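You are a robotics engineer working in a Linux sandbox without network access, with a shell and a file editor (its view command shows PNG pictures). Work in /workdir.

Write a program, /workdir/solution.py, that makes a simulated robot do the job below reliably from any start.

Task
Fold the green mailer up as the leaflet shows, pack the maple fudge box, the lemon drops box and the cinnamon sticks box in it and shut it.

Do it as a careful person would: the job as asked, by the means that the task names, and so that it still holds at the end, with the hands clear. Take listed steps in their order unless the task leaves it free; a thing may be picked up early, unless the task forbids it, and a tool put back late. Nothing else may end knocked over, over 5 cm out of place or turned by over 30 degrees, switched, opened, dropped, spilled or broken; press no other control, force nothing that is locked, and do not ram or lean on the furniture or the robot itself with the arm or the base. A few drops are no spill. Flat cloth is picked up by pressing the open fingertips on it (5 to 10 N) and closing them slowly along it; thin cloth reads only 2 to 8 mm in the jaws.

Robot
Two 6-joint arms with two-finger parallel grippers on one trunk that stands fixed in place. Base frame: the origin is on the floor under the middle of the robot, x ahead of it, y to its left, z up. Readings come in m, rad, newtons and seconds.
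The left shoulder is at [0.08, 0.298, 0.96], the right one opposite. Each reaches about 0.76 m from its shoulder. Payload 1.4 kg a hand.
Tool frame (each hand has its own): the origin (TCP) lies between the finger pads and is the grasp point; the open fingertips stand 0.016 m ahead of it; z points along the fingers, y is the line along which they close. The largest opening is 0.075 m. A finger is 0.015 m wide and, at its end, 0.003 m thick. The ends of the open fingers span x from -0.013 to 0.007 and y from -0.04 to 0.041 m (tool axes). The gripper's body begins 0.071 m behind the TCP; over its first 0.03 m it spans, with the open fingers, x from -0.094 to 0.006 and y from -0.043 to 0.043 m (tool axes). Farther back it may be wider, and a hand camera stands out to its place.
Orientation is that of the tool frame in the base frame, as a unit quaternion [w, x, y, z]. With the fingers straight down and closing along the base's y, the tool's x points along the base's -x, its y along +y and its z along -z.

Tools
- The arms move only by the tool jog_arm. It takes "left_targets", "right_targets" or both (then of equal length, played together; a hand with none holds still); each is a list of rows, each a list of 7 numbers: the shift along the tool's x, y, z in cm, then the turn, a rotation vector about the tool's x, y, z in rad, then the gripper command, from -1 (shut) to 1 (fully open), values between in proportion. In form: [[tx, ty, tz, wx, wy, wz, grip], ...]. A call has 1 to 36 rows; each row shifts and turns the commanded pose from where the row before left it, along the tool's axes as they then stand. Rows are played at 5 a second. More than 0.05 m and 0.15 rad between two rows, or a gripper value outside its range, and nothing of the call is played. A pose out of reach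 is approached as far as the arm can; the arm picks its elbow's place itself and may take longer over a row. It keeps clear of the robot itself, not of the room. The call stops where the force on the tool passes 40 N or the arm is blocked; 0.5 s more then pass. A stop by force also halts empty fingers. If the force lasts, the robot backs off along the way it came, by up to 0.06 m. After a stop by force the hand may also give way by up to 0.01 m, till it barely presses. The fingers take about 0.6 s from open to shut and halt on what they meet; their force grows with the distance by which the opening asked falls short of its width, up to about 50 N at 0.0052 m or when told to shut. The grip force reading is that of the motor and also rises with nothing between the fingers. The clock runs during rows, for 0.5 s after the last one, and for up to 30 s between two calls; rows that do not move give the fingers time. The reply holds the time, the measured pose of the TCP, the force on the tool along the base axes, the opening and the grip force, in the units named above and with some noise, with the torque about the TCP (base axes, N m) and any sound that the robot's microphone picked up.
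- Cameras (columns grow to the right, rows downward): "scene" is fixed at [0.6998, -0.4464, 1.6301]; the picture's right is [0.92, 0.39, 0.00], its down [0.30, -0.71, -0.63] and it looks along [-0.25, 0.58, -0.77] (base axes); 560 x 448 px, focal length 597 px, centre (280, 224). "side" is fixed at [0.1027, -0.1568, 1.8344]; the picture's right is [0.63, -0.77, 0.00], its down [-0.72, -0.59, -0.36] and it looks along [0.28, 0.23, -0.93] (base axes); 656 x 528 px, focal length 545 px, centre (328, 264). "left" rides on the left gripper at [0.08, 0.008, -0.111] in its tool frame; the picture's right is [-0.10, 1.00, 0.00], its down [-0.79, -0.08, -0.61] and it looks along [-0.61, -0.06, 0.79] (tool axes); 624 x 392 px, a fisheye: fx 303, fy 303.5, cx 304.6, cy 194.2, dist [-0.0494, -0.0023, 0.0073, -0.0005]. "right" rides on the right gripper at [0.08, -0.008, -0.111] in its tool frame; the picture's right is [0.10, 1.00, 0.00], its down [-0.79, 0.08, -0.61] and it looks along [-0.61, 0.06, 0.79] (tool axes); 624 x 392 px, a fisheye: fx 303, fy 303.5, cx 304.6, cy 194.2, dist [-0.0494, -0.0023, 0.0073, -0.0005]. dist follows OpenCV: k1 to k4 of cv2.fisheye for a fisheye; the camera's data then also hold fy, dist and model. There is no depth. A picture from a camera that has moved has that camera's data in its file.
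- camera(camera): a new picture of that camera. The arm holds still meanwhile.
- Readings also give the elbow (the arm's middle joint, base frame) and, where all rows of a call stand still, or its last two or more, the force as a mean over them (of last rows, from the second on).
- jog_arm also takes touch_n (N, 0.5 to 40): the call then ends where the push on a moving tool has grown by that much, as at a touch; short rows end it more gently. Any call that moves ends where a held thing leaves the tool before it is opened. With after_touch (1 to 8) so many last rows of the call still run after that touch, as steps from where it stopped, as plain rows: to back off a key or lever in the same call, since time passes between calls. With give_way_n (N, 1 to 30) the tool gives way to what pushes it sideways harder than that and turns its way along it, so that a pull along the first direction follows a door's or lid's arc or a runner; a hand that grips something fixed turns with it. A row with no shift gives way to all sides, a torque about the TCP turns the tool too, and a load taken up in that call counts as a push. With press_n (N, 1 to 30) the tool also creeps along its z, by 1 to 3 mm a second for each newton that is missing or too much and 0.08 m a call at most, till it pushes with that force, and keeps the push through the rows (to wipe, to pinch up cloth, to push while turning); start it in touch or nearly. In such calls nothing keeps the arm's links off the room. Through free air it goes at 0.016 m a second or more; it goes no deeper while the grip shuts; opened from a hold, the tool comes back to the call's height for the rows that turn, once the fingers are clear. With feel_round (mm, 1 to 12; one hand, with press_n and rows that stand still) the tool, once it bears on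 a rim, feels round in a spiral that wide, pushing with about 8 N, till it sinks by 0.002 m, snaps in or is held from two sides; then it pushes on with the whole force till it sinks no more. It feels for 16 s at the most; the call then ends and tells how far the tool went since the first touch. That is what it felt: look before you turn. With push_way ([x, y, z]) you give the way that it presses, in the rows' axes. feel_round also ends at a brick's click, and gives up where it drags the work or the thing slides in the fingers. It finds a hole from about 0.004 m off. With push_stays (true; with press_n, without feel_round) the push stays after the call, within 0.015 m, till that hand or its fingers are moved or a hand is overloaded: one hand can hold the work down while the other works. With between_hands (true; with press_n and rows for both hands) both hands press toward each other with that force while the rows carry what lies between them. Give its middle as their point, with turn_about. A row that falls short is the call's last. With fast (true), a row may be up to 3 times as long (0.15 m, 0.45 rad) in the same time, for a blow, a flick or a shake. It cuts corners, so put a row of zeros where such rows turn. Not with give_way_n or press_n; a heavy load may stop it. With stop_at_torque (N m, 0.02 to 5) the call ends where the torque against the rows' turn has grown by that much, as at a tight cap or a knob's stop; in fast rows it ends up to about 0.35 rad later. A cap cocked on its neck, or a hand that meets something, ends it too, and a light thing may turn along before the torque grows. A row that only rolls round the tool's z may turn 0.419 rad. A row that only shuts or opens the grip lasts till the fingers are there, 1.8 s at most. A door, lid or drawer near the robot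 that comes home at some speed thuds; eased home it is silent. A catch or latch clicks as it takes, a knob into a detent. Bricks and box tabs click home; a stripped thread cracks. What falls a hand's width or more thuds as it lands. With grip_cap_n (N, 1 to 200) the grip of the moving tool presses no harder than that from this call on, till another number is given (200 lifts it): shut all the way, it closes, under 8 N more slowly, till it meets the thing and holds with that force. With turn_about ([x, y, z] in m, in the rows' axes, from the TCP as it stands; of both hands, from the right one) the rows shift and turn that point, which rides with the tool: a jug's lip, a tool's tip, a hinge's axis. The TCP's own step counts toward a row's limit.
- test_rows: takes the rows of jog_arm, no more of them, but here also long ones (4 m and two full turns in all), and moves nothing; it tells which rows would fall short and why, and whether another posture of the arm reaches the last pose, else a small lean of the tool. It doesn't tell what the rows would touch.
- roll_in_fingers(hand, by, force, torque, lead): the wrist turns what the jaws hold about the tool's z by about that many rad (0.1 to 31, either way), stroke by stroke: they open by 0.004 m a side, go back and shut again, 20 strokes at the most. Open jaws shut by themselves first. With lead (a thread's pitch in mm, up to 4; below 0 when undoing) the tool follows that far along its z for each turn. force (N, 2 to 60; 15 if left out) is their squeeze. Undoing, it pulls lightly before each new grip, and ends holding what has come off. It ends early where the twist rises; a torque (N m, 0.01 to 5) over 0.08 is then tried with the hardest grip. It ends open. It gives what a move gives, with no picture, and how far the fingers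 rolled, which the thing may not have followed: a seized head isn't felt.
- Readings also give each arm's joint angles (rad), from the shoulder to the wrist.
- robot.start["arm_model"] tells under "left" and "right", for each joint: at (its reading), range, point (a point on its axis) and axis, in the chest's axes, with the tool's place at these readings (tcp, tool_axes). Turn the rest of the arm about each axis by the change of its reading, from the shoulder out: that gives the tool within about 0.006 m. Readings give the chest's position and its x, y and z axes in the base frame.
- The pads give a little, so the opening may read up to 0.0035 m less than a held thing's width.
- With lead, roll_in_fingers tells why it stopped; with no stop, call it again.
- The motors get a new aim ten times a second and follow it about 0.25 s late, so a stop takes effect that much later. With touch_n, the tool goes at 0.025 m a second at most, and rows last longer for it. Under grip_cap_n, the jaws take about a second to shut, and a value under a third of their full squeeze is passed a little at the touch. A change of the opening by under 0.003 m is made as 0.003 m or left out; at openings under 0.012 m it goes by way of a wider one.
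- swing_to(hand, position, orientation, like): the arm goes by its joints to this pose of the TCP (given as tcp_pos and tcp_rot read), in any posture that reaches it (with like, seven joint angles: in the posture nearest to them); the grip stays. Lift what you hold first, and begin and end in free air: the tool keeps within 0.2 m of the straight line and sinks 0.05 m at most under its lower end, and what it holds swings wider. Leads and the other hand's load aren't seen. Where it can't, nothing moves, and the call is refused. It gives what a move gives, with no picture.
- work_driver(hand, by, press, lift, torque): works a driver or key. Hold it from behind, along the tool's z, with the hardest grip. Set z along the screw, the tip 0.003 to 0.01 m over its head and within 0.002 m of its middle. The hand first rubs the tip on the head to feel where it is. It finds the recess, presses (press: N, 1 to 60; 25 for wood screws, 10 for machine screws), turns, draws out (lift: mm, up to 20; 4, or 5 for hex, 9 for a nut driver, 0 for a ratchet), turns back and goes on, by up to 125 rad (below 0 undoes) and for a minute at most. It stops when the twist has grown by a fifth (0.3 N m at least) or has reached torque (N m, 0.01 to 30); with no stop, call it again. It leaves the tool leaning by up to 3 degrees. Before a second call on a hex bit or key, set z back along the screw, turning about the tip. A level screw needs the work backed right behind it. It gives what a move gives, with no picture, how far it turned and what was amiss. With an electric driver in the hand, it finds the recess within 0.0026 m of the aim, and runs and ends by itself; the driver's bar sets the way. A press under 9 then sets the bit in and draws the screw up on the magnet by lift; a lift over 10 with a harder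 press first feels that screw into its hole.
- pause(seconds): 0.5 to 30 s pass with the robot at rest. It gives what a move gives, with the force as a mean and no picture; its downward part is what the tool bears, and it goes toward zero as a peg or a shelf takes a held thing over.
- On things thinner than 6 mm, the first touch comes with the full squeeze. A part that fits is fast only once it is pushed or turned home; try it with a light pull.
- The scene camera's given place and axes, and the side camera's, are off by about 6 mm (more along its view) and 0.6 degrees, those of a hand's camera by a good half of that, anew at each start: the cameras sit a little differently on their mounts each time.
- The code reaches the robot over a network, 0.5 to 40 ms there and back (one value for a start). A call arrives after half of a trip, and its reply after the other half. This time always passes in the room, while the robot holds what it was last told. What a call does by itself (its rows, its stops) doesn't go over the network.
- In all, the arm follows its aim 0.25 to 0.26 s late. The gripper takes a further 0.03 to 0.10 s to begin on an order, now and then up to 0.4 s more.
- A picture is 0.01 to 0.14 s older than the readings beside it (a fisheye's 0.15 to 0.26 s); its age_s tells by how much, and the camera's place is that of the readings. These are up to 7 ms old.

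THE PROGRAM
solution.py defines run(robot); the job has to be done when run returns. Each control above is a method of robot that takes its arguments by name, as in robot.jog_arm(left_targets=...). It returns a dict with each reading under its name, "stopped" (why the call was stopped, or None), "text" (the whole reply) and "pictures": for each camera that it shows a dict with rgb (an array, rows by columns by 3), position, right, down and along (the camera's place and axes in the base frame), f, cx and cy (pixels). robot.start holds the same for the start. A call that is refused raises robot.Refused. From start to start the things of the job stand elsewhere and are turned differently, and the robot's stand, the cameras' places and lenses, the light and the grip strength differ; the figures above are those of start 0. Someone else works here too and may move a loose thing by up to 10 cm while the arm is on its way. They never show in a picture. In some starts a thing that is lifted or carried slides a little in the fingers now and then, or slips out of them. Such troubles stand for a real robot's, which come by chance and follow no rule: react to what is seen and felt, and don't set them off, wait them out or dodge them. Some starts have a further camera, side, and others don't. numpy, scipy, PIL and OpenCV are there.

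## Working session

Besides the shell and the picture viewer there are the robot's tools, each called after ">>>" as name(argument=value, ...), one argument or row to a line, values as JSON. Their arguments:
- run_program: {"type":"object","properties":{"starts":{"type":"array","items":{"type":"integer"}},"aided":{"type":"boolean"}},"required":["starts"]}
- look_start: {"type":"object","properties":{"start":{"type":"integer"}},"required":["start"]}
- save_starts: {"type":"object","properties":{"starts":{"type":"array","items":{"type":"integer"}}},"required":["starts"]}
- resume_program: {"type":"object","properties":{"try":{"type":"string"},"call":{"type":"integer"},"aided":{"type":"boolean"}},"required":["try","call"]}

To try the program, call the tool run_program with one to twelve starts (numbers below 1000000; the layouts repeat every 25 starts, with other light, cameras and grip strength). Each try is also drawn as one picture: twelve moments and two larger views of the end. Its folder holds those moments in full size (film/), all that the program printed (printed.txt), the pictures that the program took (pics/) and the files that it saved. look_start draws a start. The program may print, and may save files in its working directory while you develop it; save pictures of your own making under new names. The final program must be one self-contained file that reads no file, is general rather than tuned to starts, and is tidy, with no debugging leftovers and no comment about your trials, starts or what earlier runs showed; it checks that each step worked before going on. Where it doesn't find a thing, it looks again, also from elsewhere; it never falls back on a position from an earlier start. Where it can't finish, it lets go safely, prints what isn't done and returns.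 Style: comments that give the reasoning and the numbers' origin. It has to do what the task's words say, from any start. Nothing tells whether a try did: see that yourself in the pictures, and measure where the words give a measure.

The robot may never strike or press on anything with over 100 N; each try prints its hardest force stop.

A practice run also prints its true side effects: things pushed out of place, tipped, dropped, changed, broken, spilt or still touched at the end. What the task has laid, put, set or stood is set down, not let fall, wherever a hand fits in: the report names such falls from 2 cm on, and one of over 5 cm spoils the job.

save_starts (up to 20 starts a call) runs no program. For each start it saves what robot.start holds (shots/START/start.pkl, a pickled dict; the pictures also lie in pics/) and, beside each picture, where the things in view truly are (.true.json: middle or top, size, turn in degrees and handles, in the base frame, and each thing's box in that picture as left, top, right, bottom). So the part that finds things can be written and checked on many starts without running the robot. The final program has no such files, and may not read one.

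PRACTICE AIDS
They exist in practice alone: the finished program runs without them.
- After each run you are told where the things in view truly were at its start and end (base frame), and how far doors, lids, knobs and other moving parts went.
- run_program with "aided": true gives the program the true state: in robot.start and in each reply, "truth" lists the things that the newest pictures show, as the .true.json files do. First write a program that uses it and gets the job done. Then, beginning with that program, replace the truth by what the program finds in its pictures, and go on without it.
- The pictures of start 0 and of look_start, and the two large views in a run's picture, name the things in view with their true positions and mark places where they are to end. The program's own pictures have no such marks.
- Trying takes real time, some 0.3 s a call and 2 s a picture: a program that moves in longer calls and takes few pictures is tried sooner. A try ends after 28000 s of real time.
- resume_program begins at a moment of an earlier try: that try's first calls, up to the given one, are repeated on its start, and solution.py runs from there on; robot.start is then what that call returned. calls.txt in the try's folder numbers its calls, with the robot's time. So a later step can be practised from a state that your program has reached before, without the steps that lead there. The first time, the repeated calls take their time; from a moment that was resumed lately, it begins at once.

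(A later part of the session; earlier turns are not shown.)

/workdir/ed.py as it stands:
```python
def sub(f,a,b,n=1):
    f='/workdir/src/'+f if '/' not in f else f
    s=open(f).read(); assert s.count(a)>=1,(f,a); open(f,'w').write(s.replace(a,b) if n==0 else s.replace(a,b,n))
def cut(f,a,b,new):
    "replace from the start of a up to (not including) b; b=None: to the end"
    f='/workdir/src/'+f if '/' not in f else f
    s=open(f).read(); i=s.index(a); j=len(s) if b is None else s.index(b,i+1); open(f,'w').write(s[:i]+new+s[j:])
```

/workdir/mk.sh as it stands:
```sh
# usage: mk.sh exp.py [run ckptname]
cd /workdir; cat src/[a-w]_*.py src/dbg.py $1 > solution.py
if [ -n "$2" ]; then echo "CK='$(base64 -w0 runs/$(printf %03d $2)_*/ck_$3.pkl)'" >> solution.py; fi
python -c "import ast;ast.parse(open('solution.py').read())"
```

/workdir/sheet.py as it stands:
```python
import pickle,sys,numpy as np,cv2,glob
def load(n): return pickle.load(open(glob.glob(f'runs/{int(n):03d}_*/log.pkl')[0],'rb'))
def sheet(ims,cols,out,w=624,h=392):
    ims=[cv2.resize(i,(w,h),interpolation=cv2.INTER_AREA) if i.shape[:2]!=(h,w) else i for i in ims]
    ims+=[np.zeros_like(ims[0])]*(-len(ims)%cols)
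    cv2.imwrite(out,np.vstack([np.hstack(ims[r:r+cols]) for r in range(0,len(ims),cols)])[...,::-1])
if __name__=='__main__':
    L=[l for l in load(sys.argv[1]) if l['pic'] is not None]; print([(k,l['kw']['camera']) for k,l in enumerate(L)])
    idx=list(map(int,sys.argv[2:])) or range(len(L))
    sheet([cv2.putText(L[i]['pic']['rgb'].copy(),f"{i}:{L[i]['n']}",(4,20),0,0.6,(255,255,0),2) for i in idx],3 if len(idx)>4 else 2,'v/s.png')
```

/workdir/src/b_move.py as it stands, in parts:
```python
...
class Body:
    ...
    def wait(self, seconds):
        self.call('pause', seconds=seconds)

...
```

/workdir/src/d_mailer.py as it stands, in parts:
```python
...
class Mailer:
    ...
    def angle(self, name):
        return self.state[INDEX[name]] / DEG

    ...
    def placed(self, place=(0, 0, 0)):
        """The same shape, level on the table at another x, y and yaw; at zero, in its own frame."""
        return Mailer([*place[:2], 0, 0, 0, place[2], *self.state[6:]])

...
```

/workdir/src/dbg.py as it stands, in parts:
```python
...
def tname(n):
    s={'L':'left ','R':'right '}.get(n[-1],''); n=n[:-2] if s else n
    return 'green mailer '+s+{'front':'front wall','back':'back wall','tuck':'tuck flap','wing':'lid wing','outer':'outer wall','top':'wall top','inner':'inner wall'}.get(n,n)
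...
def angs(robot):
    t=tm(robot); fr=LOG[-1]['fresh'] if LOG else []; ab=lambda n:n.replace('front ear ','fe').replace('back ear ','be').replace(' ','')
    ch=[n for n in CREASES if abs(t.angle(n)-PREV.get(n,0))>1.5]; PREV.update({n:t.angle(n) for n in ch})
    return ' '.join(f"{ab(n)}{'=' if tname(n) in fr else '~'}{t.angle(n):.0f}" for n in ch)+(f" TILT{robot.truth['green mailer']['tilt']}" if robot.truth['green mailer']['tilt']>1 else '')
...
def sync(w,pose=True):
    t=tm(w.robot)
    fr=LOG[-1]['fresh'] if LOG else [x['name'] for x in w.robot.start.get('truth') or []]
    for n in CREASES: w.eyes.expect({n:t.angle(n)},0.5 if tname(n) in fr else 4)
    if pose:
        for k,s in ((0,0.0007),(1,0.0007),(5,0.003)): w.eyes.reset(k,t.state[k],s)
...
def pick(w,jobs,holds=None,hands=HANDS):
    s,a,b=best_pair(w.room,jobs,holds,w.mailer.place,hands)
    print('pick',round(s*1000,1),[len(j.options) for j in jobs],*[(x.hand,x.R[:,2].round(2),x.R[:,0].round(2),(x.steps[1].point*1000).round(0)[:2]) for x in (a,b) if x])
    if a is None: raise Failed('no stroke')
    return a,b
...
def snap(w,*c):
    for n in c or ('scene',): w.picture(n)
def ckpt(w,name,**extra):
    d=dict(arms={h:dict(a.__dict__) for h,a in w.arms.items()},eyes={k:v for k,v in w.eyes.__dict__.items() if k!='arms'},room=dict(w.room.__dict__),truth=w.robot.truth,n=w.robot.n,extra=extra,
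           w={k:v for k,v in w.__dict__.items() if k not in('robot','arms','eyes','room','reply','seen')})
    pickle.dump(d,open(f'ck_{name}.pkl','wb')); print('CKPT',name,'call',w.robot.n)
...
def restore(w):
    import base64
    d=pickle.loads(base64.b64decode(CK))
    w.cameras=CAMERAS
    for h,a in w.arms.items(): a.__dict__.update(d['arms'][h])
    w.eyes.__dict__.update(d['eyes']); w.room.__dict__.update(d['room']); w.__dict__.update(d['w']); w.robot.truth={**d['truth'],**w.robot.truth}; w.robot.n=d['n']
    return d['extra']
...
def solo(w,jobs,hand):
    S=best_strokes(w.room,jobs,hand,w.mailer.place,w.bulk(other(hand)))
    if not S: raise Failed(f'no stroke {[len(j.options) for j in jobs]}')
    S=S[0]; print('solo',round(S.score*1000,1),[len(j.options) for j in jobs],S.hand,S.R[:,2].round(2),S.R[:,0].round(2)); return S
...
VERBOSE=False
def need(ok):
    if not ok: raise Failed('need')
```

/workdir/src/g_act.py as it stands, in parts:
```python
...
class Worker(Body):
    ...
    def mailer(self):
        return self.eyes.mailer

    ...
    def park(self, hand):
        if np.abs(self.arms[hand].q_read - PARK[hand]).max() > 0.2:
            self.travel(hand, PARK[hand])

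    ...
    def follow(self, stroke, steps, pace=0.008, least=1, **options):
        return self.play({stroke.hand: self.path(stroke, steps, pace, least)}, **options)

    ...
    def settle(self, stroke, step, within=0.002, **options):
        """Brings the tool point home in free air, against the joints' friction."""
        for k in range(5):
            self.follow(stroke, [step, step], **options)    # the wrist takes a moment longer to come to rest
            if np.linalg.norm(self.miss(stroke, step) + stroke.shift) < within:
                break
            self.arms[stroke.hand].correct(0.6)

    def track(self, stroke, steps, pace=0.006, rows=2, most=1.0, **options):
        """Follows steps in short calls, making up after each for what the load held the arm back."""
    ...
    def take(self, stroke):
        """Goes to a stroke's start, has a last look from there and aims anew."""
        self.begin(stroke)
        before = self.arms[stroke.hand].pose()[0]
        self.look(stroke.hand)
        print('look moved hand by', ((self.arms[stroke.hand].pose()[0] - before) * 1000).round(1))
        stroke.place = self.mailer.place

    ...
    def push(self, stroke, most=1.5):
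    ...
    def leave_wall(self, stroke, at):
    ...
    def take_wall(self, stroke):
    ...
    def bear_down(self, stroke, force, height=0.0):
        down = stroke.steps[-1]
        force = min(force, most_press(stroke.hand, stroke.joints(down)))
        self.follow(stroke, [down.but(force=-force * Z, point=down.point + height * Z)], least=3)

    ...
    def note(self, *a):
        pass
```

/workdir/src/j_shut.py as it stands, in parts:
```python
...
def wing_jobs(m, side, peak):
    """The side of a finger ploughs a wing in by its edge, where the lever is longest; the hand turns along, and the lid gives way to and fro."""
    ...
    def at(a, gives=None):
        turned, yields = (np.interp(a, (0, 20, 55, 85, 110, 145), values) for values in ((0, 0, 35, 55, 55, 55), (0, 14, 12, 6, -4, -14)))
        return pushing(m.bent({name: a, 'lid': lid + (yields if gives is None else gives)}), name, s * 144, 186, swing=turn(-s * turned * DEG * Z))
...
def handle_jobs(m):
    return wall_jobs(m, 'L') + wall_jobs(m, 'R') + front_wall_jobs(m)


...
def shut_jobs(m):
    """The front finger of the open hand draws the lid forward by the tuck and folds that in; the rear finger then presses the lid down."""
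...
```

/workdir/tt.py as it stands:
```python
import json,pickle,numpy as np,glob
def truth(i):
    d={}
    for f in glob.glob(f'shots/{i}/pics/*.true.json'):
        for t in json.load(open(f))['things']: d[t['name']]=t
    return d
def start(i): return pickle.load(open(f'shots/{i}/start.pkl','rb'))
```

>>> resume_program(
  try="054_start8",
  call=759,
  aided=true,
)

```text
start 8: the program ran to its end; ended at 1206 s after 94 calls; force stops 0; side effects: none; picture: runs/056_start8/film.png
truly, at the start (base frame, m): green mailer middle [0.401, 0.186, 0.751], turned -44.0 degrees; maple fudge box middle [0.581, -0.098, 0.774], turned -45.0 degrees; green mailer inside top [0.404, 0.189, 0.753], turned -44.0 degrees; lemon drops box middle [0.643, -0.035, 0.774], turned -45.0 degrees; cinnamon sticks box middle [0.706, 0.027, 0.774], turned -45.0 degrees; green mailer left outer wall middle [0.308, 0.275, 0.751], turned to -0.0 degrees (shut 90.0, open 0.0); green mailer left front ear middle [0.255, 0.2, 0.751], turned to -0.0 degrees (shut 90.0, open 0.0); green mailer left wall top middle [0.279, 0.302, 0.751], turned to 0.0 degrees (shut 90.0, open 0.0); green mailer left inner wall middle [0.252, 0.328, 0.751], turned to 0.0 degrees (shut 90.0, open 0.0); green mailer left back ear middle [0.38, 0.331, 0.751], turned to 0.0 degrees (shut 90.0, open 0.0); green mailer front wall middle [0.338, 0.12, 0.751], turned to 0.0 degrees (shut 90.0, open 0.0); green mailer back wall middle [0.465, 0.253, 0.751], turned to -0.0 degrees (shut 90.0, open 0.0); green mailer right front ear middle [0.422, 0.041, 0.751], turned to -0.0 degrees (shut 90.0, open 0.0); green mailer left lid wing middle [0.448, 0.393, 0.751], turned to 0.0 degrees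 (shut 90.0, open 0.0); green mailer right outer wall middle [0.495, 0.097, 0.751], turned to -0.0 degrees (shut 90.0, open 0.0); green mailer lid middle [0.527, 0.318, 0.751], turned to -0.0 degrees (shut 90.0, open 0.0)
truly, at the end (base frame, m): green mailer middle [0.279, 0.215, 0.751], turned -88.0 degrees; maple fudge box middle [0.279, 0.217, 0.761], turned -89.0 degrees; green mailer inside top [0.283, 0.215, 0.753], turned -88.0 degrees; lemon drops box middle [0.278, 0.215, 0.777], turned -88.0 degrees; cinnamon sticks box middle [0.283, 0.217, 0.793], turned -89.0 degrees; green mailer left lid wing middle [0.3, 0.306, 0.873], turned to 71.6 degrees (shut 90.0, open 0.0); green mailer tuck flap middle [0.291, 0.216, 0.941], turned to 65.6 degrees (shut 90.0, open 0.0); green mailer left wall top middle [0.276, 0.305, 0.823], turned to 78.0 degrees (shut 90.0, open 0.0); green mailer left inner wall middle [0.276, 0.302, 0.789], turned to 101.3 degrees (shut 90.0, open 0.0); green mailer lid middle [0.329, 0.217, 0.877], turned to 7.7 degrees (shut 90.0, open 0.0); green mailer front wall middle [0.223, 0.213, 0.787], turned to 90.1 degrees (shut 90.0, open 0.0); green mailer back wall middle [0.336, 0.218, 0.787], turned to 89.8 degrees (shut 90.0, open 0.0); green mailer right lid wing middle [0.306, 0.133, 0.873], turned to 87.7 degrees (shut 90.0, open 0.0)
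truly, parts that move: green mailer left outer wall turns from 90 (shut) to 0 (open) degrees: -0 at the start, -0 to 89.7 on the way, 89.7 at the end; green mailer left front ear turns from 90 (shut) to 0 (open) degrees: -0 at the start, -0 to 89.5 on the way, 89.5 at the end; green mailer left wall top turns from 90 (shut) to 0 (open) degrees: 0 at the start, 0 to 78.4 on the way, 78 at the end; green mailer left inner wall turns from 90 (shut) to 0 (open) degrees: 0 at the start, 0 to 101.3 on the way, 101.3 at the end; green mailer left back ear turns from 90 (shut) to 0 (open) degrees: 0 at the start, 0 to 0 on the way, 0 at the end; green mailer front wall turns from 90 (shut) to 0 (open) degrees: 0 at the start, 0 to 90.4 on the way, 90.1 at the end; green mailer back wall turns from 90 (shut) to 0 (open) degrees: -0 at the start, -0 to 91.1 on the way, 89.8 at the end; green mailer right front ear turns from 90 (shut) to 0 (open) degrees: -0 at the start, -0 to 89.5 on the way, 89.5 at the end
pick 6.4 [72] ('right', array([-0.83, 0.3, -0.47]), array([0.3, -0.47, -0.83]), array([141, 110])) ('left', array([0.64, 0, -0.77]), array([-0.77, 0, -0.64]), array([-50, -57]))
look moved hand by [3.9 -2.2 0.6]
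767 wall: off [-1 1 -1] w 2.7 F [-1 0 2] front=90 back=89 lid=-38 tuck~69 feL~90 beL~90 wingL=89 outerL=90 topL=78 innerL=101 feR=90 beR~90 wingR~-5 outerR=90 topR=80 innerR=99
look moved hand by [0.1 3.4 4.3]
778 arc0: off [1 2 2] F [-3 8 -3] Ft [5 -13 3] lid=-35
781 arc1: off [2 2 1] F [-1 8 -2] Ft [3 -10 2] lid~-24 wingR=5
783 arc2: off [3 1 -1] F [0 7 -2] Ft [2 -11 1] back=91 lid~-21 wingR=21
785 arc3: off [-3 -4 1] F [-2 6 -2] Ft [1 -7 1] lid=-24 wingR=45
787 arc4: off [1 -3 -4] F [4 -2 -2] Ft [0 -5 2] lid=-28 wingR=60
789 arc5: off [-1 -1 1] F [6 -4 0] lid=-36 wingR=80
791 arc6: off [4 0 -2] F [7 -4 0] lid=-42 wingR=92
793 arc7: off [4 0 -5] F [9 -5 1] back=89 lid=-44 wingR=117
795 arc8: off [-1 -1 1] F [9 -5 0] wingR=146 moved [0 2 1]
809 peak6: off [-2 0 1] F [-2 0 3] Ft [5 -5 0]  moved [0 2 1]
812 away: off [1 0 10] F [-4 5 -1] Ft [12 -10 2] lid~-38 wingR=88 moved [0 2 1]
CKPT wingR call 818
solo 7.6 [12] left [0.34 0 -0.94] [0.94 0 0.34]
look moved hand by [-3.4 2 -4.9]
825 v0: off [0 0 4] w 74.8 F [0 8 1] Ft [1 -5 -1] 
829 v1: off [1 3 -1] w 74.8 F [0 7 2] Ft [1 -4 -1] lid=-20 tuck=81
833 v2: off [0 0 0] w 74.8 F [-1 6 2] Ft [2 -6 -3] back=91 lid=2 tuck=89
836 v3: off [0 0 1] w 59.1 F [-2 5 2] Ft [2 -5 -3] lid=16 tuck=100
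839 v4: off [1 1 0] w 44.6 F [-3 3 4] Ft [2 -3 -3] lid=29 tuck=116
841 v5: off [2 4 4] w 44.8 F [-2 3 5] Ft [2 -2 -5] lid=37 tuck=127
843 v6: off [1 7 6] w 48.1 F [-2 2 4] Ft [4 -2 -6] lid=42
844 v7: off [2 16 6] rot [4 0 0] w 44.6 F [-2 6 3] Ft [4 -4 -4] lid=46 tuck=132
846 v8: off [0 20 6] rot [5 0 0] w 75.1 F [-1 5 3] Ft [4 -5 -3] lid=37 tuck=87
847 v9: off [1 30 13] rot [7 0 0] w 75.1 F [-2 -4 10] Ft [3 -4 -6] 
  lag left 87 [-0.01 0.07 0.06 0.22 -0.04 0.02]
848 v10: off [1 44 18] rot [10 0 0] w 75.1 F [0 -4 17] Ft [3 1 -8] lid=44 TILT8
849 held: off [1 44 18] rot [10 0 0] w 75.1 F [-1 -3 17] Ft [3 1 -8]  TILT7
850 up: off [2 -21 -5] rot [-5 0 -2] w 75.1 F [2 1 2] Ft [3 3 -8] lid=20 moved [-17 -76 -3]
lid=8 tuck=66 wingL=72
```

```bash
cd /workdir && python sheet.py 56 && python - <<'E'
from lib import *
for l in load(56):
    if l['n']>=833:
        t=l['truth']; print(l['n'],l['call'],*[f"{n}{'=' if tname(n) in l['fresh'] else '~'}{t[tname(n)]['now']}" for n in ('lid','tuck','wing L','wing R','back','front','outer L','inner L','outer R')],t['green mailer']['centre'],t['green mailer']['tilt'],l['r'].get('heard'))
E
```

```text
[(0, 'left'), (1, 'right'), (2, 'scene'), (3, 'left'), (4, 'scene'), (5, 'scene'), (6, 'scene')]
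833 jog_arm lid=1.7 tuck=89.2 wing L=89.0 wing R=87.9 back=90.8 front=90.1 outer L~89.7 inner L=100.9 outer R=89.7 [0.363, 0.197, 0.751] 0 None
834 jog_arm lid=7.8 tuck=93.3 wing L=89.0 wing R=87.9 back=90.8 front=90.1 outer L~89.7 inner L=101.0 outer R=89.7 [0.363, 0.197, 0.751] 0 None
835 jog_arm lid=11.9 tuck=97.6 wing L=89.0 wing R=87.9 back=90.8 front=90.1 outer L~89.7 inner L=101.0 outer R=89.7 [0.363, 0.197, 0.751] 0 None
836 jog_arm lid=16.3 tuck=100.0 wing L=89.0 wing R=87.9 back=90.8 front=90.1 outer L~89.7 inner L=101.0 outer R=89.7 [0.363, 0.197, 0.751] 0 None
837 jog_arm lid=25.0 tuck=106.9 wing L=89.0 wing R=87.9 back=90.7 front=90.1 outer L~89.7 inner L=101.0 outer R=89.7 [0.363, 0.197, 0.751] 0 None
838 jog_arm lid=30.5 tuck=112.2 wing L=89.0 wing R=87.9 back=90.7 front=90.1 outer L~89.7 inner L=101.0 outer R=89.7 [0.363, 0.197, 0.751] 0 None
839 jog_arm lid=29.3 tuck=115.9 wing L=89.0 wing R=87.9 back=90.7 front=90.1 outer L~89.7 inner L=101.0 outer R=89.7 [0.363, 0.197, 0.751] 0 None
840 jog_arm lid=34.2 tuck=122.9 wing L=89.0 wing R=87.9 back=90.7 front=90.1 outer L~89.7 inner L=101.0 outer R=89.7 [0.363, 0.197, 0.751] 0 None
841 jog_arm lid=37.3 tuck=126.6 wing L=89.0 wing R=88.1 back=90.7 front=90.1 outer L~89.7 inner L=101.0 outer R=89.7 [0.363, 0.197, 0.751] 0 None
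842 camera lid=37.3 tuck=126.6 wing L=89.0 wing R=88.1 back=90.7 front=90.1 outer L~89.7 inner L=101.0 outer R=89.7 [0.363, 0.197, 0.751] 0 None
843 jog_arm lid=42.3 tuck=127.7 wing L=89.0 wing R=88.3 back=90.8 front=90.1 outer L~89.7 inner L=101.0 outer R=89.7 [0.363, 0.197, 0.751] 0 None
844 jog_arm lid=45.7 tuck=131.5 wing L=89.0 wing R=88.4 back=91.1 front=90.1 outer L~89.7 inner L=101.0 outer R=89.7 [0.363, 0.197, 0.751] 0 None
845 camera lid=45.7 tuck=131.5 wing L=89.0 wing R=88.4 back=91.1 front=90.1 outer L~89.7 inner L=101.0 outer R=89.7 [0.363, 0.197, 0.751] 0 None
846 jog_arm lid=36.8 tuck=87.3 wing L=89.0 wing R=88.1 back=91.1 front=90.1 outer L~89.7 inner L=101.1 outer R=89.7 [0.363, 0.197, 0.751] 0 None
847 jog_arm lid=36.0 tuck=87.9 wing L=89.0 wing R=88.0 back=90.9 front=90.1 outer L~89.7 inner L=101.1 outer R=89.7 [0.363, 0.196, 0.752] 0 None
848 jog_arm lid=44.5 tuck=87.5 wing L=89.0 wing R=88.3 back=89.7 front=90.1 outer L~89.7 inner L=101.2 outer R=89.7 [0.364, 0.196, 0.759] 8 None
849 pause lid=44.5 tuck=87.4 wing L=89.0 wing R=88.3 back=89.4 front=90.1 outer L~89.7 inner L=101.2 outer R=89.7 [0.364, 0.196, 0.758] 7 None
850 jog_arm lid=20.3 tuck=87.5 wing L=89.0 wing R=87.9 back=91.1 front=90.1 outer L~89.7 inner L=101.2 outer R=89.7 [0.286, 0.206, 0.752] 0 None
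851 jog_arm lid=7.7 tuck=65.6 wing L=71.6 wing R=87.7 back=89.8 front=90.1 outer L=89.7 inner L=101.3 outer R~89.7 [0.279, 0.215, 0.751] 0 None
852 pause lid=7.7 tuck=65.6 wing L=71.6 wing R=87.7 back=89.8 front=90.1 outer L=89.7 inner L=101.3 outer R~89.7 [0.279, 0.215, 0.751] 0 None
853 camera lid=7.7 tuck=65.6 wing L=71.6 wing R=87.7 back=89.8 front=90.1 outer L~89.7 inner L=101.3 outer R~89.7 [0.279, 0.215, 0.751] 0 None
```

View /workdir/v/s.png

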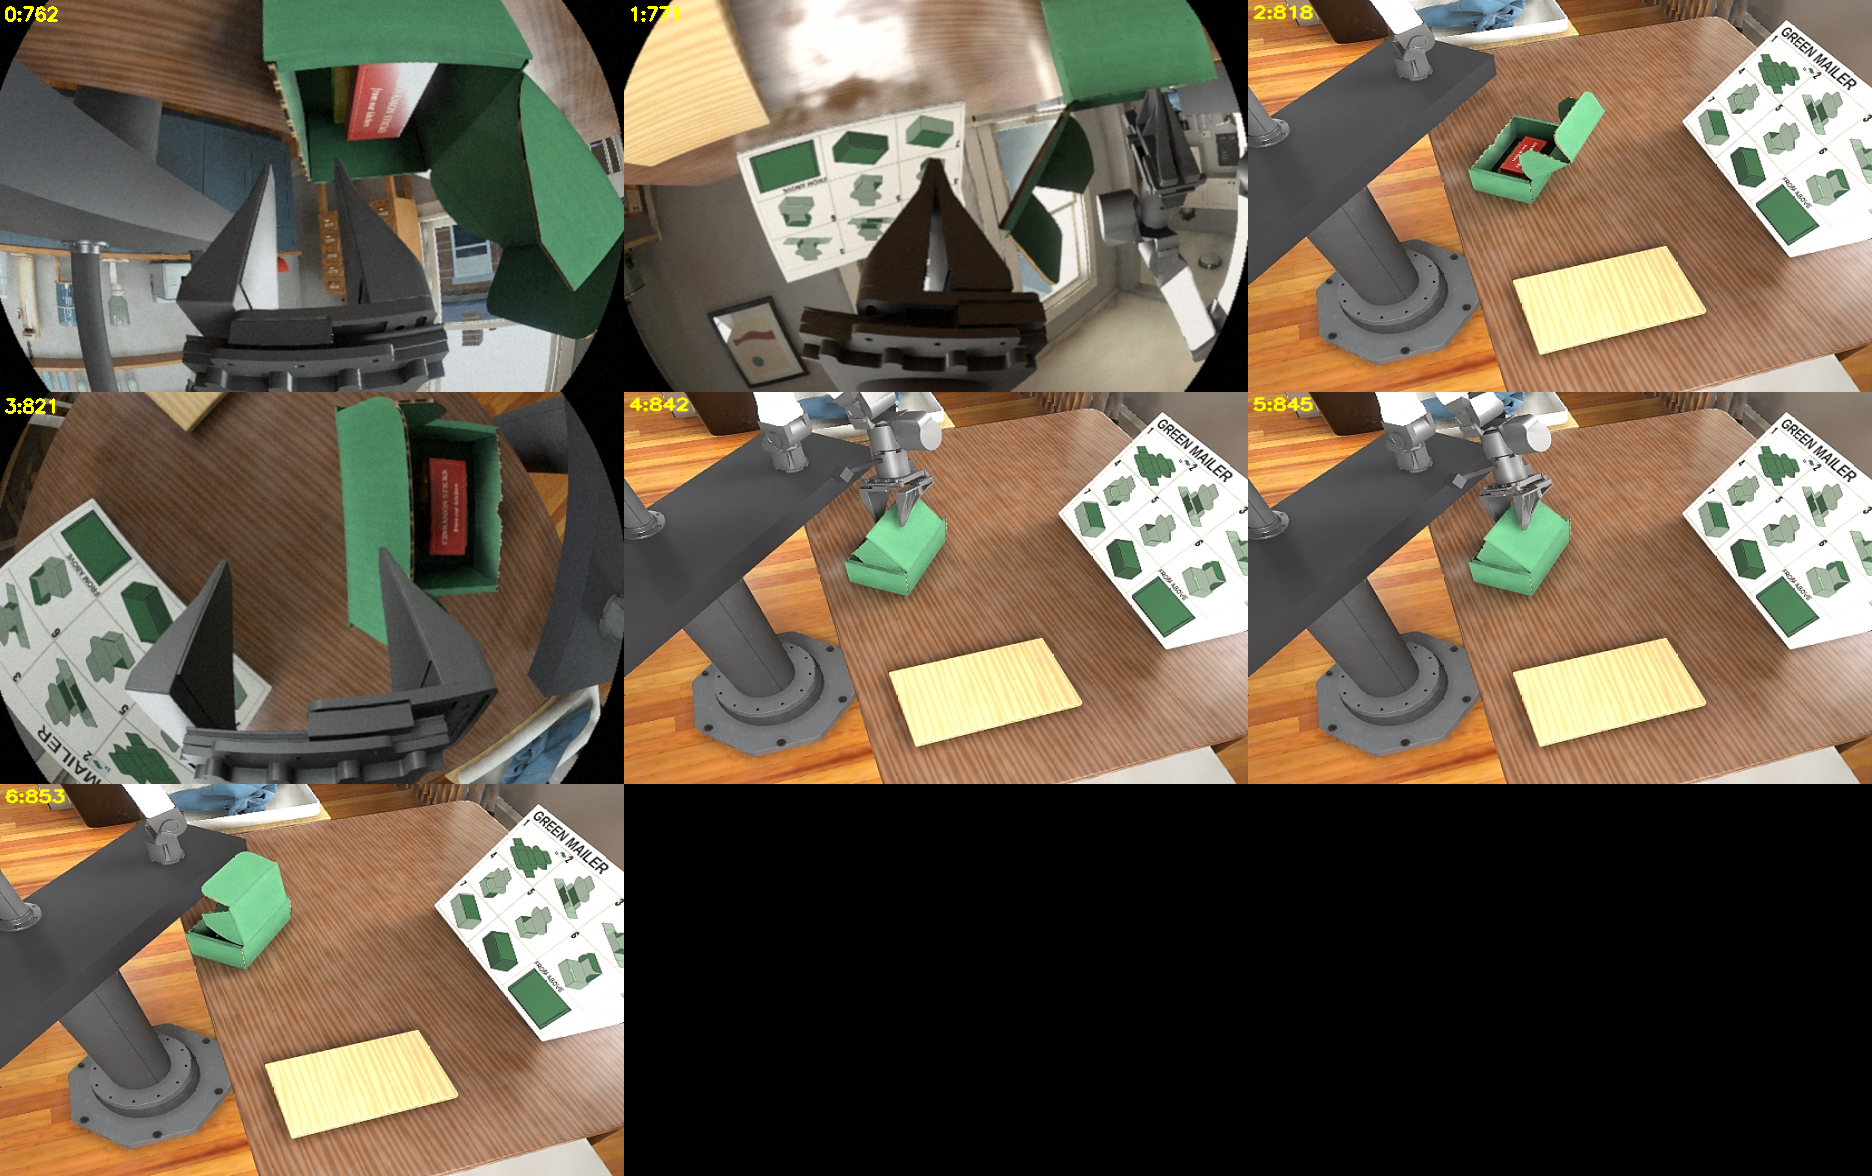

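```bash
cd /workdir
python - <<'E'
from ed import *
sub('j_shut.py',"(0, 20, 55, 85, 110, 145), values) for values in ((0, 0, 35, 55, 55, 55), (0, 14, 12, 6, -4, -14)))","(0, 20, 55, 85, 110, 160), values) for values in ((0, 0, 35, 55, 55, 55), (0, 14, 12, 3, -5, -12)))")
E
cat > src/e34.py <<'E'
def main(w):
    global VERBOSE; VERBOSE=False
    ex=restore(w)
    for sd,hand in (('R','right'),('L','left')):
        m=w.mailer.placed(); S,H=pick(w,wing_jobs(m,sd,162),handle_jobs(m),[hand]); w.park(hand)
        w.take_wall(H); w.bear_down(H,6); sync(w); w.push(S); sync(w); w.leave_wall(H,H.steps[-1]); w.park(hand); w.park(H.hand); sync(w)
    ckpt(w,'wings')
    need(min(w.mailer.angle('wing R'),w.mailer.angle('wing L'))>90)
    S=solo(w,shut_jobs(w.mailer.placed()),'left'); w.take(S); w.settle(S,S.steps[1],0.003)
    for i,st in enumerate(S.steps[2:-1]):
        w.track(S,[st],0.008); w.note(f'v{i}',S,st)
        if i in (7,10): snap(w)
    w.wait(4); w.note('held',S,st); w.follow(S,S.steps[-1:]); w.note('up',S,S.steps[-1]); w.park('left'); w.wait(5); snap(w); print(angs(w.robot))
E
sh mk.sh src/e34.py 56 wingR
```

```text
(no output)
```

>>> resume_program(
  try="056_start8",
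  call=818,
  aided=true,
)

```text
start 8: the program ran to its end; ended at 1334 s after 117 calls; force stops 0; side effects: none; picture: runs/057_start8/film.png
truly, at the start (base frame, m): green mailer middle [0.401, 0.186, 0.751], turned -44.0 degrees; maple fudge box middle [0.581, -0.098, 0.774], turned -45.0 degrees; green mailer inside top [0.404, 0.189, 0.753], turned -44.0 degrees; lemon drops box middle [0.643, -0.035, 0.774], turned -45.0 degrees; cinnamon sticks box middle [0.706, 0.027, 0.774], turned -45.0 degrees; green mailer left outer wall middle [0.308, 0.275, 0.751], turned to -0.0 degrees (shut 90.0, open 0.0); green mailer left front ear middle [0.255, 0.2, 0.751], turned to -0.0 degrees (shut 90.0, open 0.0); green mailer left wall top middle [0.279, 0.302, 0.751], turned to 0.0 degrees (shut 90.0, open 0.0); green mailer left inner wall middle [0.252, 0.328, 0.751], turned to 0.0 degrees (shut 90.0, open 0.0); green mailer left back ear middle [0.38, 0.331, 0.751], turned to 0.0 degrees (shut 90.0, open 0.0); green mailer front wall middle [0.338, 0.12, 0.751], turned to 0.0 degrees (shut 90.0, open 0.0); green mailer back wall middle [0.465, 0.253, 0.751], turned to -0.0 degrees (shut 90.0, open 0.0); green mailer right front ear middle [0.422, 0.041, 0.751], turned to -0.0 degrees (shut 90.0, open 0.0); green mailer left lid wing middle [0.448, 0.393, 0.751], turned to 0.0 degrees (shut 90.0, open 0.0); green mailer right outer wall middle [0.495, 0.097, 0.751], turned to -0.0 degrees (shut 90.0, open 0.0); green mailer lid middle [0.527, 0.318, 0.751], turned to -0.0 degrees (shut 90.0, open 0.0)
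truly, at the end (base frame, m): green mailer middle [0.361, 0.195, 0.751], turned -84.0 degrees; maple fudge box middle [0.358, 0.196, 0.761], turned -85.0 degrees; green mailer inside top [0.365, 0.196, 0.753], turned -84.0 degrees; lemon drops box middle [0.358, 0.194, 0.777], turned -84.0 degrees; cinnamon sticks box middle [0.363, 0.196, 0.793], turned -86.0 degrees; green mailer left wall top middle [0.352, 0.285, 0.823], turned to 77.7 degrees (shut 90.0, open 0.0); green mailer left outer wall middle [0.351, 0.288, 0.787], turned to 89.7 degrees (shut 90.0, open 0.0); green mailer left inner wall middle [0.352, 0.281, 0.789], turned to 101.6 degrees (shut 90.0, open 0.0); green mailer left lid wing middle [0.355, 0.272, 0.795], turned to 100.6 degrees (shut 90.0, open 0.0); green mailer lid middle [0.361, 0.195, 0.82], turned to 91.0 degrees (shut 90.0, open 0.0); green mailer front wall middle [0.304, 0.19, 0.787], turned to 89.3 degrees (shut 90.0, open 0.0); green mailer tuck flap middle [0.307, 0.19, 0.786], turned to 88.6 degrees (shut 90.0, open 0.0)
truly, parts that move: green mailer left outer wall turns from 90 (shut) to 0 (open) degrees: -0 at the start, -0 to 89.7 on the way, 89.7 at the end; green mailer left front ear turns from 90 (shut) to 0 (open) degrees: -0 at the start, -0 to 89.5 on the way, 89.5 at the end; green mailer left wall top turns from 90 (shut) to 0 (open) degrees: 0 at the start, 0 to 78.4 on the way, 77.7 at the end; green mailer left inner wall turns from 90 (shut) to 0 (open) degrees: 0 at the start, 0 to 101.6 on the way, 101.6 at the end; green mailer left back ear turns from 90 (shut) to 0 (open) degrees: 0 at the start, 0 to 89.5 on the way, 89.5 at the end; green mailer front wall turns from 90 (shut) to 0 (open) degrees: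 0 at the start, 0 to 90.4 on the way, 89.3 at the end; green mailer back wall turns from 90 (shut) to 0 (open) degrees: -0 at the start, -0 to 91.1 on the way, 91.1 at the end; green mailer right front ear turns from 90 (shut) to 0 (open) degrees: -0 at the start, -0 to 89.5 on the way, 89.5 at the end
pick 5.3 [78] ('right', array([-0.83, 0.3, -0.47]), array([0.12, -0.73, -0.68]), array([99, 38])) ('left', array([0.77, 0, -0.64]), array([-0.64, 0, -0.77]), array([-50, -57]))
look moved hand by [2.7 -0.7 1.6]
826 wall: off [0 0 -2] w 2.7 F [-2 1 1] Ft [2 -4 1] front=90 back=89 lid=-37 tuck~68 feL~90 beL~90 wingL=89 outerL=90 topL=78 innerL=101 feR=90 beR~90 wingR~88 outerR=90 topR=80 innerR=99
look moved hand by [-0.1 -2.7 2.3]
851 peak3: off [-1 0 2] F [-6 3 0] lid=-43 wingR=172
854 away: off [-4 2 13] F [-4 5 -1] Ft [2 -4 3] lid~-38 wingR=103
pick 5.4 [78] ('left', array([0.83, 0.3, -0.47]), array([-0.3, -0.47, -0.83]), array([-97, 39])) ('right', array([-0.77, 0, -0.64]), array([0.64, 0, -0.77]), array([50, -57]))
look moved hand by [1 0.6 -1.6]
870 wall: off [0 0 1] w 2.7 F [4 -3 2] Ft [-5 4 2] 
look moved hand by [2.7 0.2 4.2]
892 peak3: off [2 1 2] F [1 1 1] Ft [-1 -4 3] lid=-42 wingL=169
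895 away: off [-1 5 7] F [1 3 1] Ft [1 -4 1] lid~-38 wingL=101
CKPT wings call 900
solo 7.6 [12] left [0.34 0 -0.94] [0.94 0 0.34]
look moved hand by [-3.2 2.1 -5.9]
907 v0: off [1 0 4] w 75.1 F [-1 9 2] Ft [0 -15 -6] 
911 v1: off [0 3 -1] w 74.8 F [0 7 3] Ft [1 -11 -4] lid=-19 tuck=81
915 v2: off [0 0 -1] w 75.1 F [-1 6 2] Ft [1 -7 -3] back=91 lid=3 tuck=90
918 v3: off [0 -3 -1] w 58.3 F [-1 4 3] Ft [2 -4 -3] lid=19 tuck=100
921 v4: off [0 0 2] w 44.8 F [-2 3 3] Ft [3 -2 -4] lid=29 tuck=114
923 v5: off [5 3 5] w 44.8 F [-2 -1 7] Ft [1 1 -7] lid=43 moved [4 10 0]
924 v6: off [4 3 3] w 48.1 F [-2 1 4] Ft [2 1 -7] lid=53 moved [4 10 0]
925 v7: off [3 11 1] w 46.2 F [-1 4 3] Ft [0 -3 -3] lid=60 tuck=107 moved [3 17 0]
927 v8: off [-2 10 0] rot [3 1 1] w 75.1 F [0 5 2]  moved [2 16 0]
928 v9: off [0 20 8] rot [4 0 2] w 75.1 F [-2 -4 6] Ft [0 -1 -3] front=88 moved [2 16 0]
929 v10: off [-2 -5 -3] w 75.1 F [2 -2 2] Ft [0 -4 -1] lid=90 tuck=89 moved [1 -4 -1]
931 held: off [-2 -8 -3] rot [-3 0 1] w 75.1 F [1 -2 2] Ft [0 -4 -1]  moved [1 -4 -1]
932 up: off [-4 -20 -8] rot [-4 1 0] w 75.1 F [1 0 -4] Ft [0 -4 -2]  moved [1 -4 -1]
```

View /workdir/runs/057_start8/film.png

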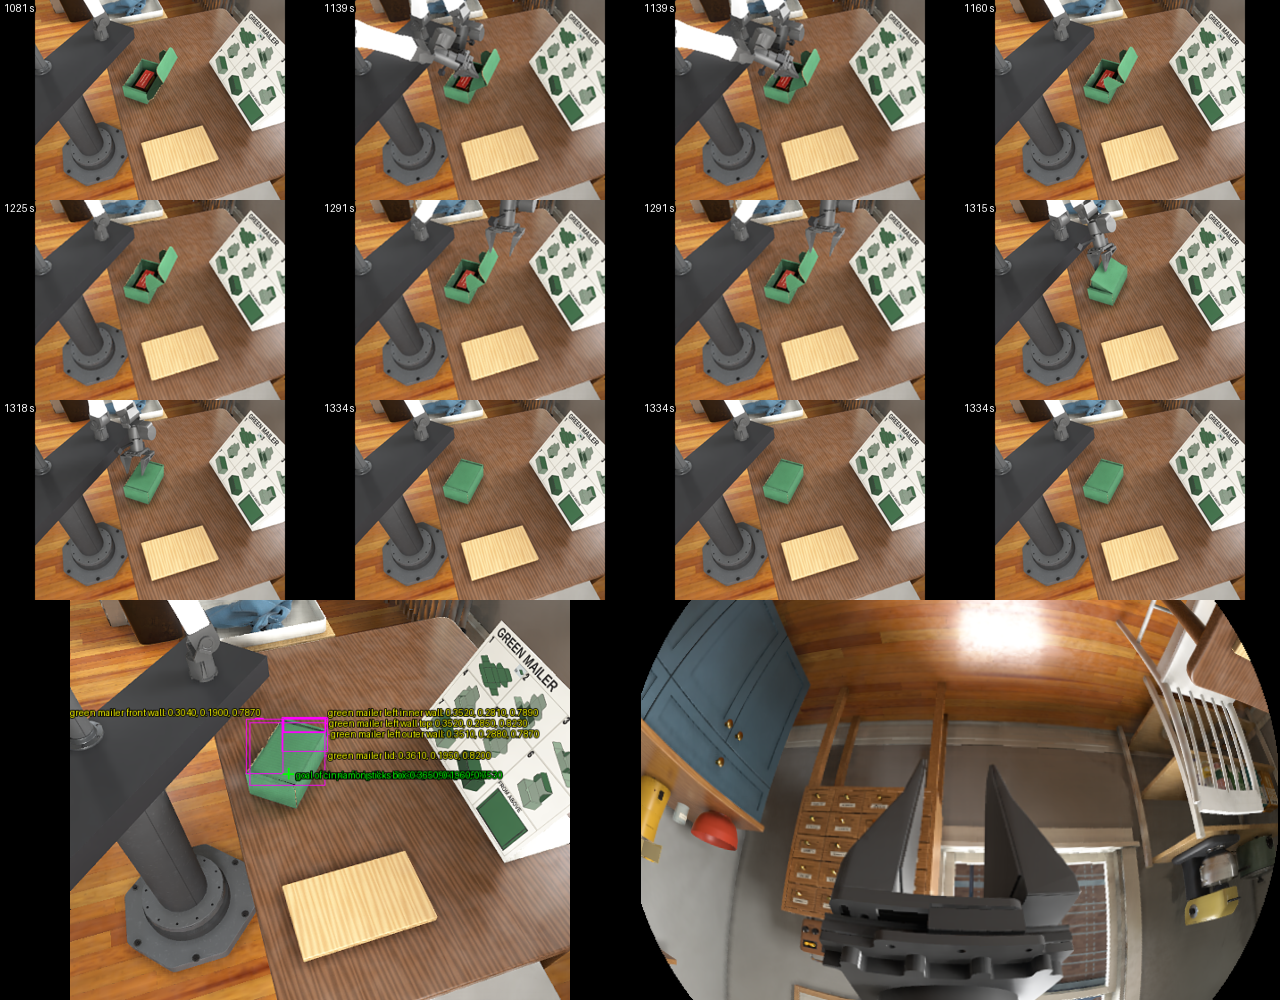

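```bash
cd /workdir && python - <<'E'
from lib import *
for l in load(57):
    if l['n']>=918:
        t=l['truth']; print(l['n'],l['call'],*[f"{n}{'=' if tname(n) in l['fresh'] else '~'}{t[tname(n)]['now']}" for n in ('lid','tuck','wing L','wing R','back','front')],t['green mailer']['centre'],t['green mailer']['tilt'],l['r'].get('heard'))
E
```

```text
918 jog_arm lid=18.9 tuck=100.0 wing L=100.8 wing R=102.6 back=90.8 front=90.4 [0.365, 0.197, 0.751] 0 None
919 jog_arm lid=25.3 tuck=105.4 wing L=100.8 wing R=102.6 back=90.8 front=90.4 [0.365, 0.197, 0.751] 0 None
920 jog_arm lid=28.0 tuck=113.9 wing L=100.8 wing R=102.5 back=90.6 front=90.4 [0.365, 0.197, 0.751] 0 None
921 jog_arm lid=28.9 tuck=114.4 wing L=100.8 wing R=102.5 back=90.5 front=90.4 [0.366, 0.197, 0.751] 0 None
922 jog_arm lid=37.9 tuck=114.4 wing L=100.8 wing R=102.5 back=90.5 front=90.3 [0.373, 0.194, 0.751] 0 None
923 jog_arm lid=43.1 tuck=114.4 wing L=100.8 wing R=102.5 back=90.5 front=90.3 [0.375, 0.194, 0.751] 0 None
924 jog_arm lid=53.2 tuck=113.0 wing L=100.7 wing R=102.5 back=90.6 front=90.3 [0.375, 0.194, 0.751] 0 None
925 jog_arm lid=60.4 tuck=107.3 wing L=100.7 wing R=102.4 back=91.1 front=89.8 [0.382, 0.196, 0.751] 0 None
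926 camera lid=60.4 tuck=107.3 wing L=100.7 wing R=102.4 back=91.1 front=89.8 [0.382, 0.196, 0.751] 0 None
927 jog_arm lid=59.7 tuck=106.8 wing L=100.6 wing R=102.4 back=91.1 front=89.1 [0.381, 0.197, 0.751] 0 None
928 jog_arm lid=60.1 tuck=105.9 wing L=100.6 wing R=102.4 back=90.9 front=88.5 [0.381, 0.197, 0.751] 0 None
929 jog_arm lid=90.3 tuck=89.4 wing L=100.6 wing R=102.3 back=91.1 front=89.2 [0.361, 0.195, 0.751] 0 None
930 camera lid=90.3 tuck=89.4 wing L=100.6 wing R=102.3 back=91.1 front=89.2 [0.361, 0.195, 0.751] 0 None
931 pause lid=91.1 tuck=88.6 wing L=100.6 wing R=102.3 back~91.1 front=89.3 [0.361, 0.195, 0.751] 0 None
932 jog_arm lid=91.0 tuck=88.6 wing L=100.6 wing R=102.3 back~91.0 front=89.3 [0.361, 0.195, 0.751] 0 None
933 jog_arm lid=91.0 tuck=88.6 wing L=100.6 wing R~102.3 back~91.1 front=89.3 [0.361, 0.195, 0.751] 0 None
934 pause lid=91.0 tuck=88.6 wing L=100.6 wing R~102.3 back~91.1 front=89.3 [0.361, 0.195, 0.751] 0 None
935 camera lid=91.0 tuck=88.6 wing L=100.6 wing R~102.3 back~91.1 front=89.3 [0.361, 0.195, 0.751] 0 None
```

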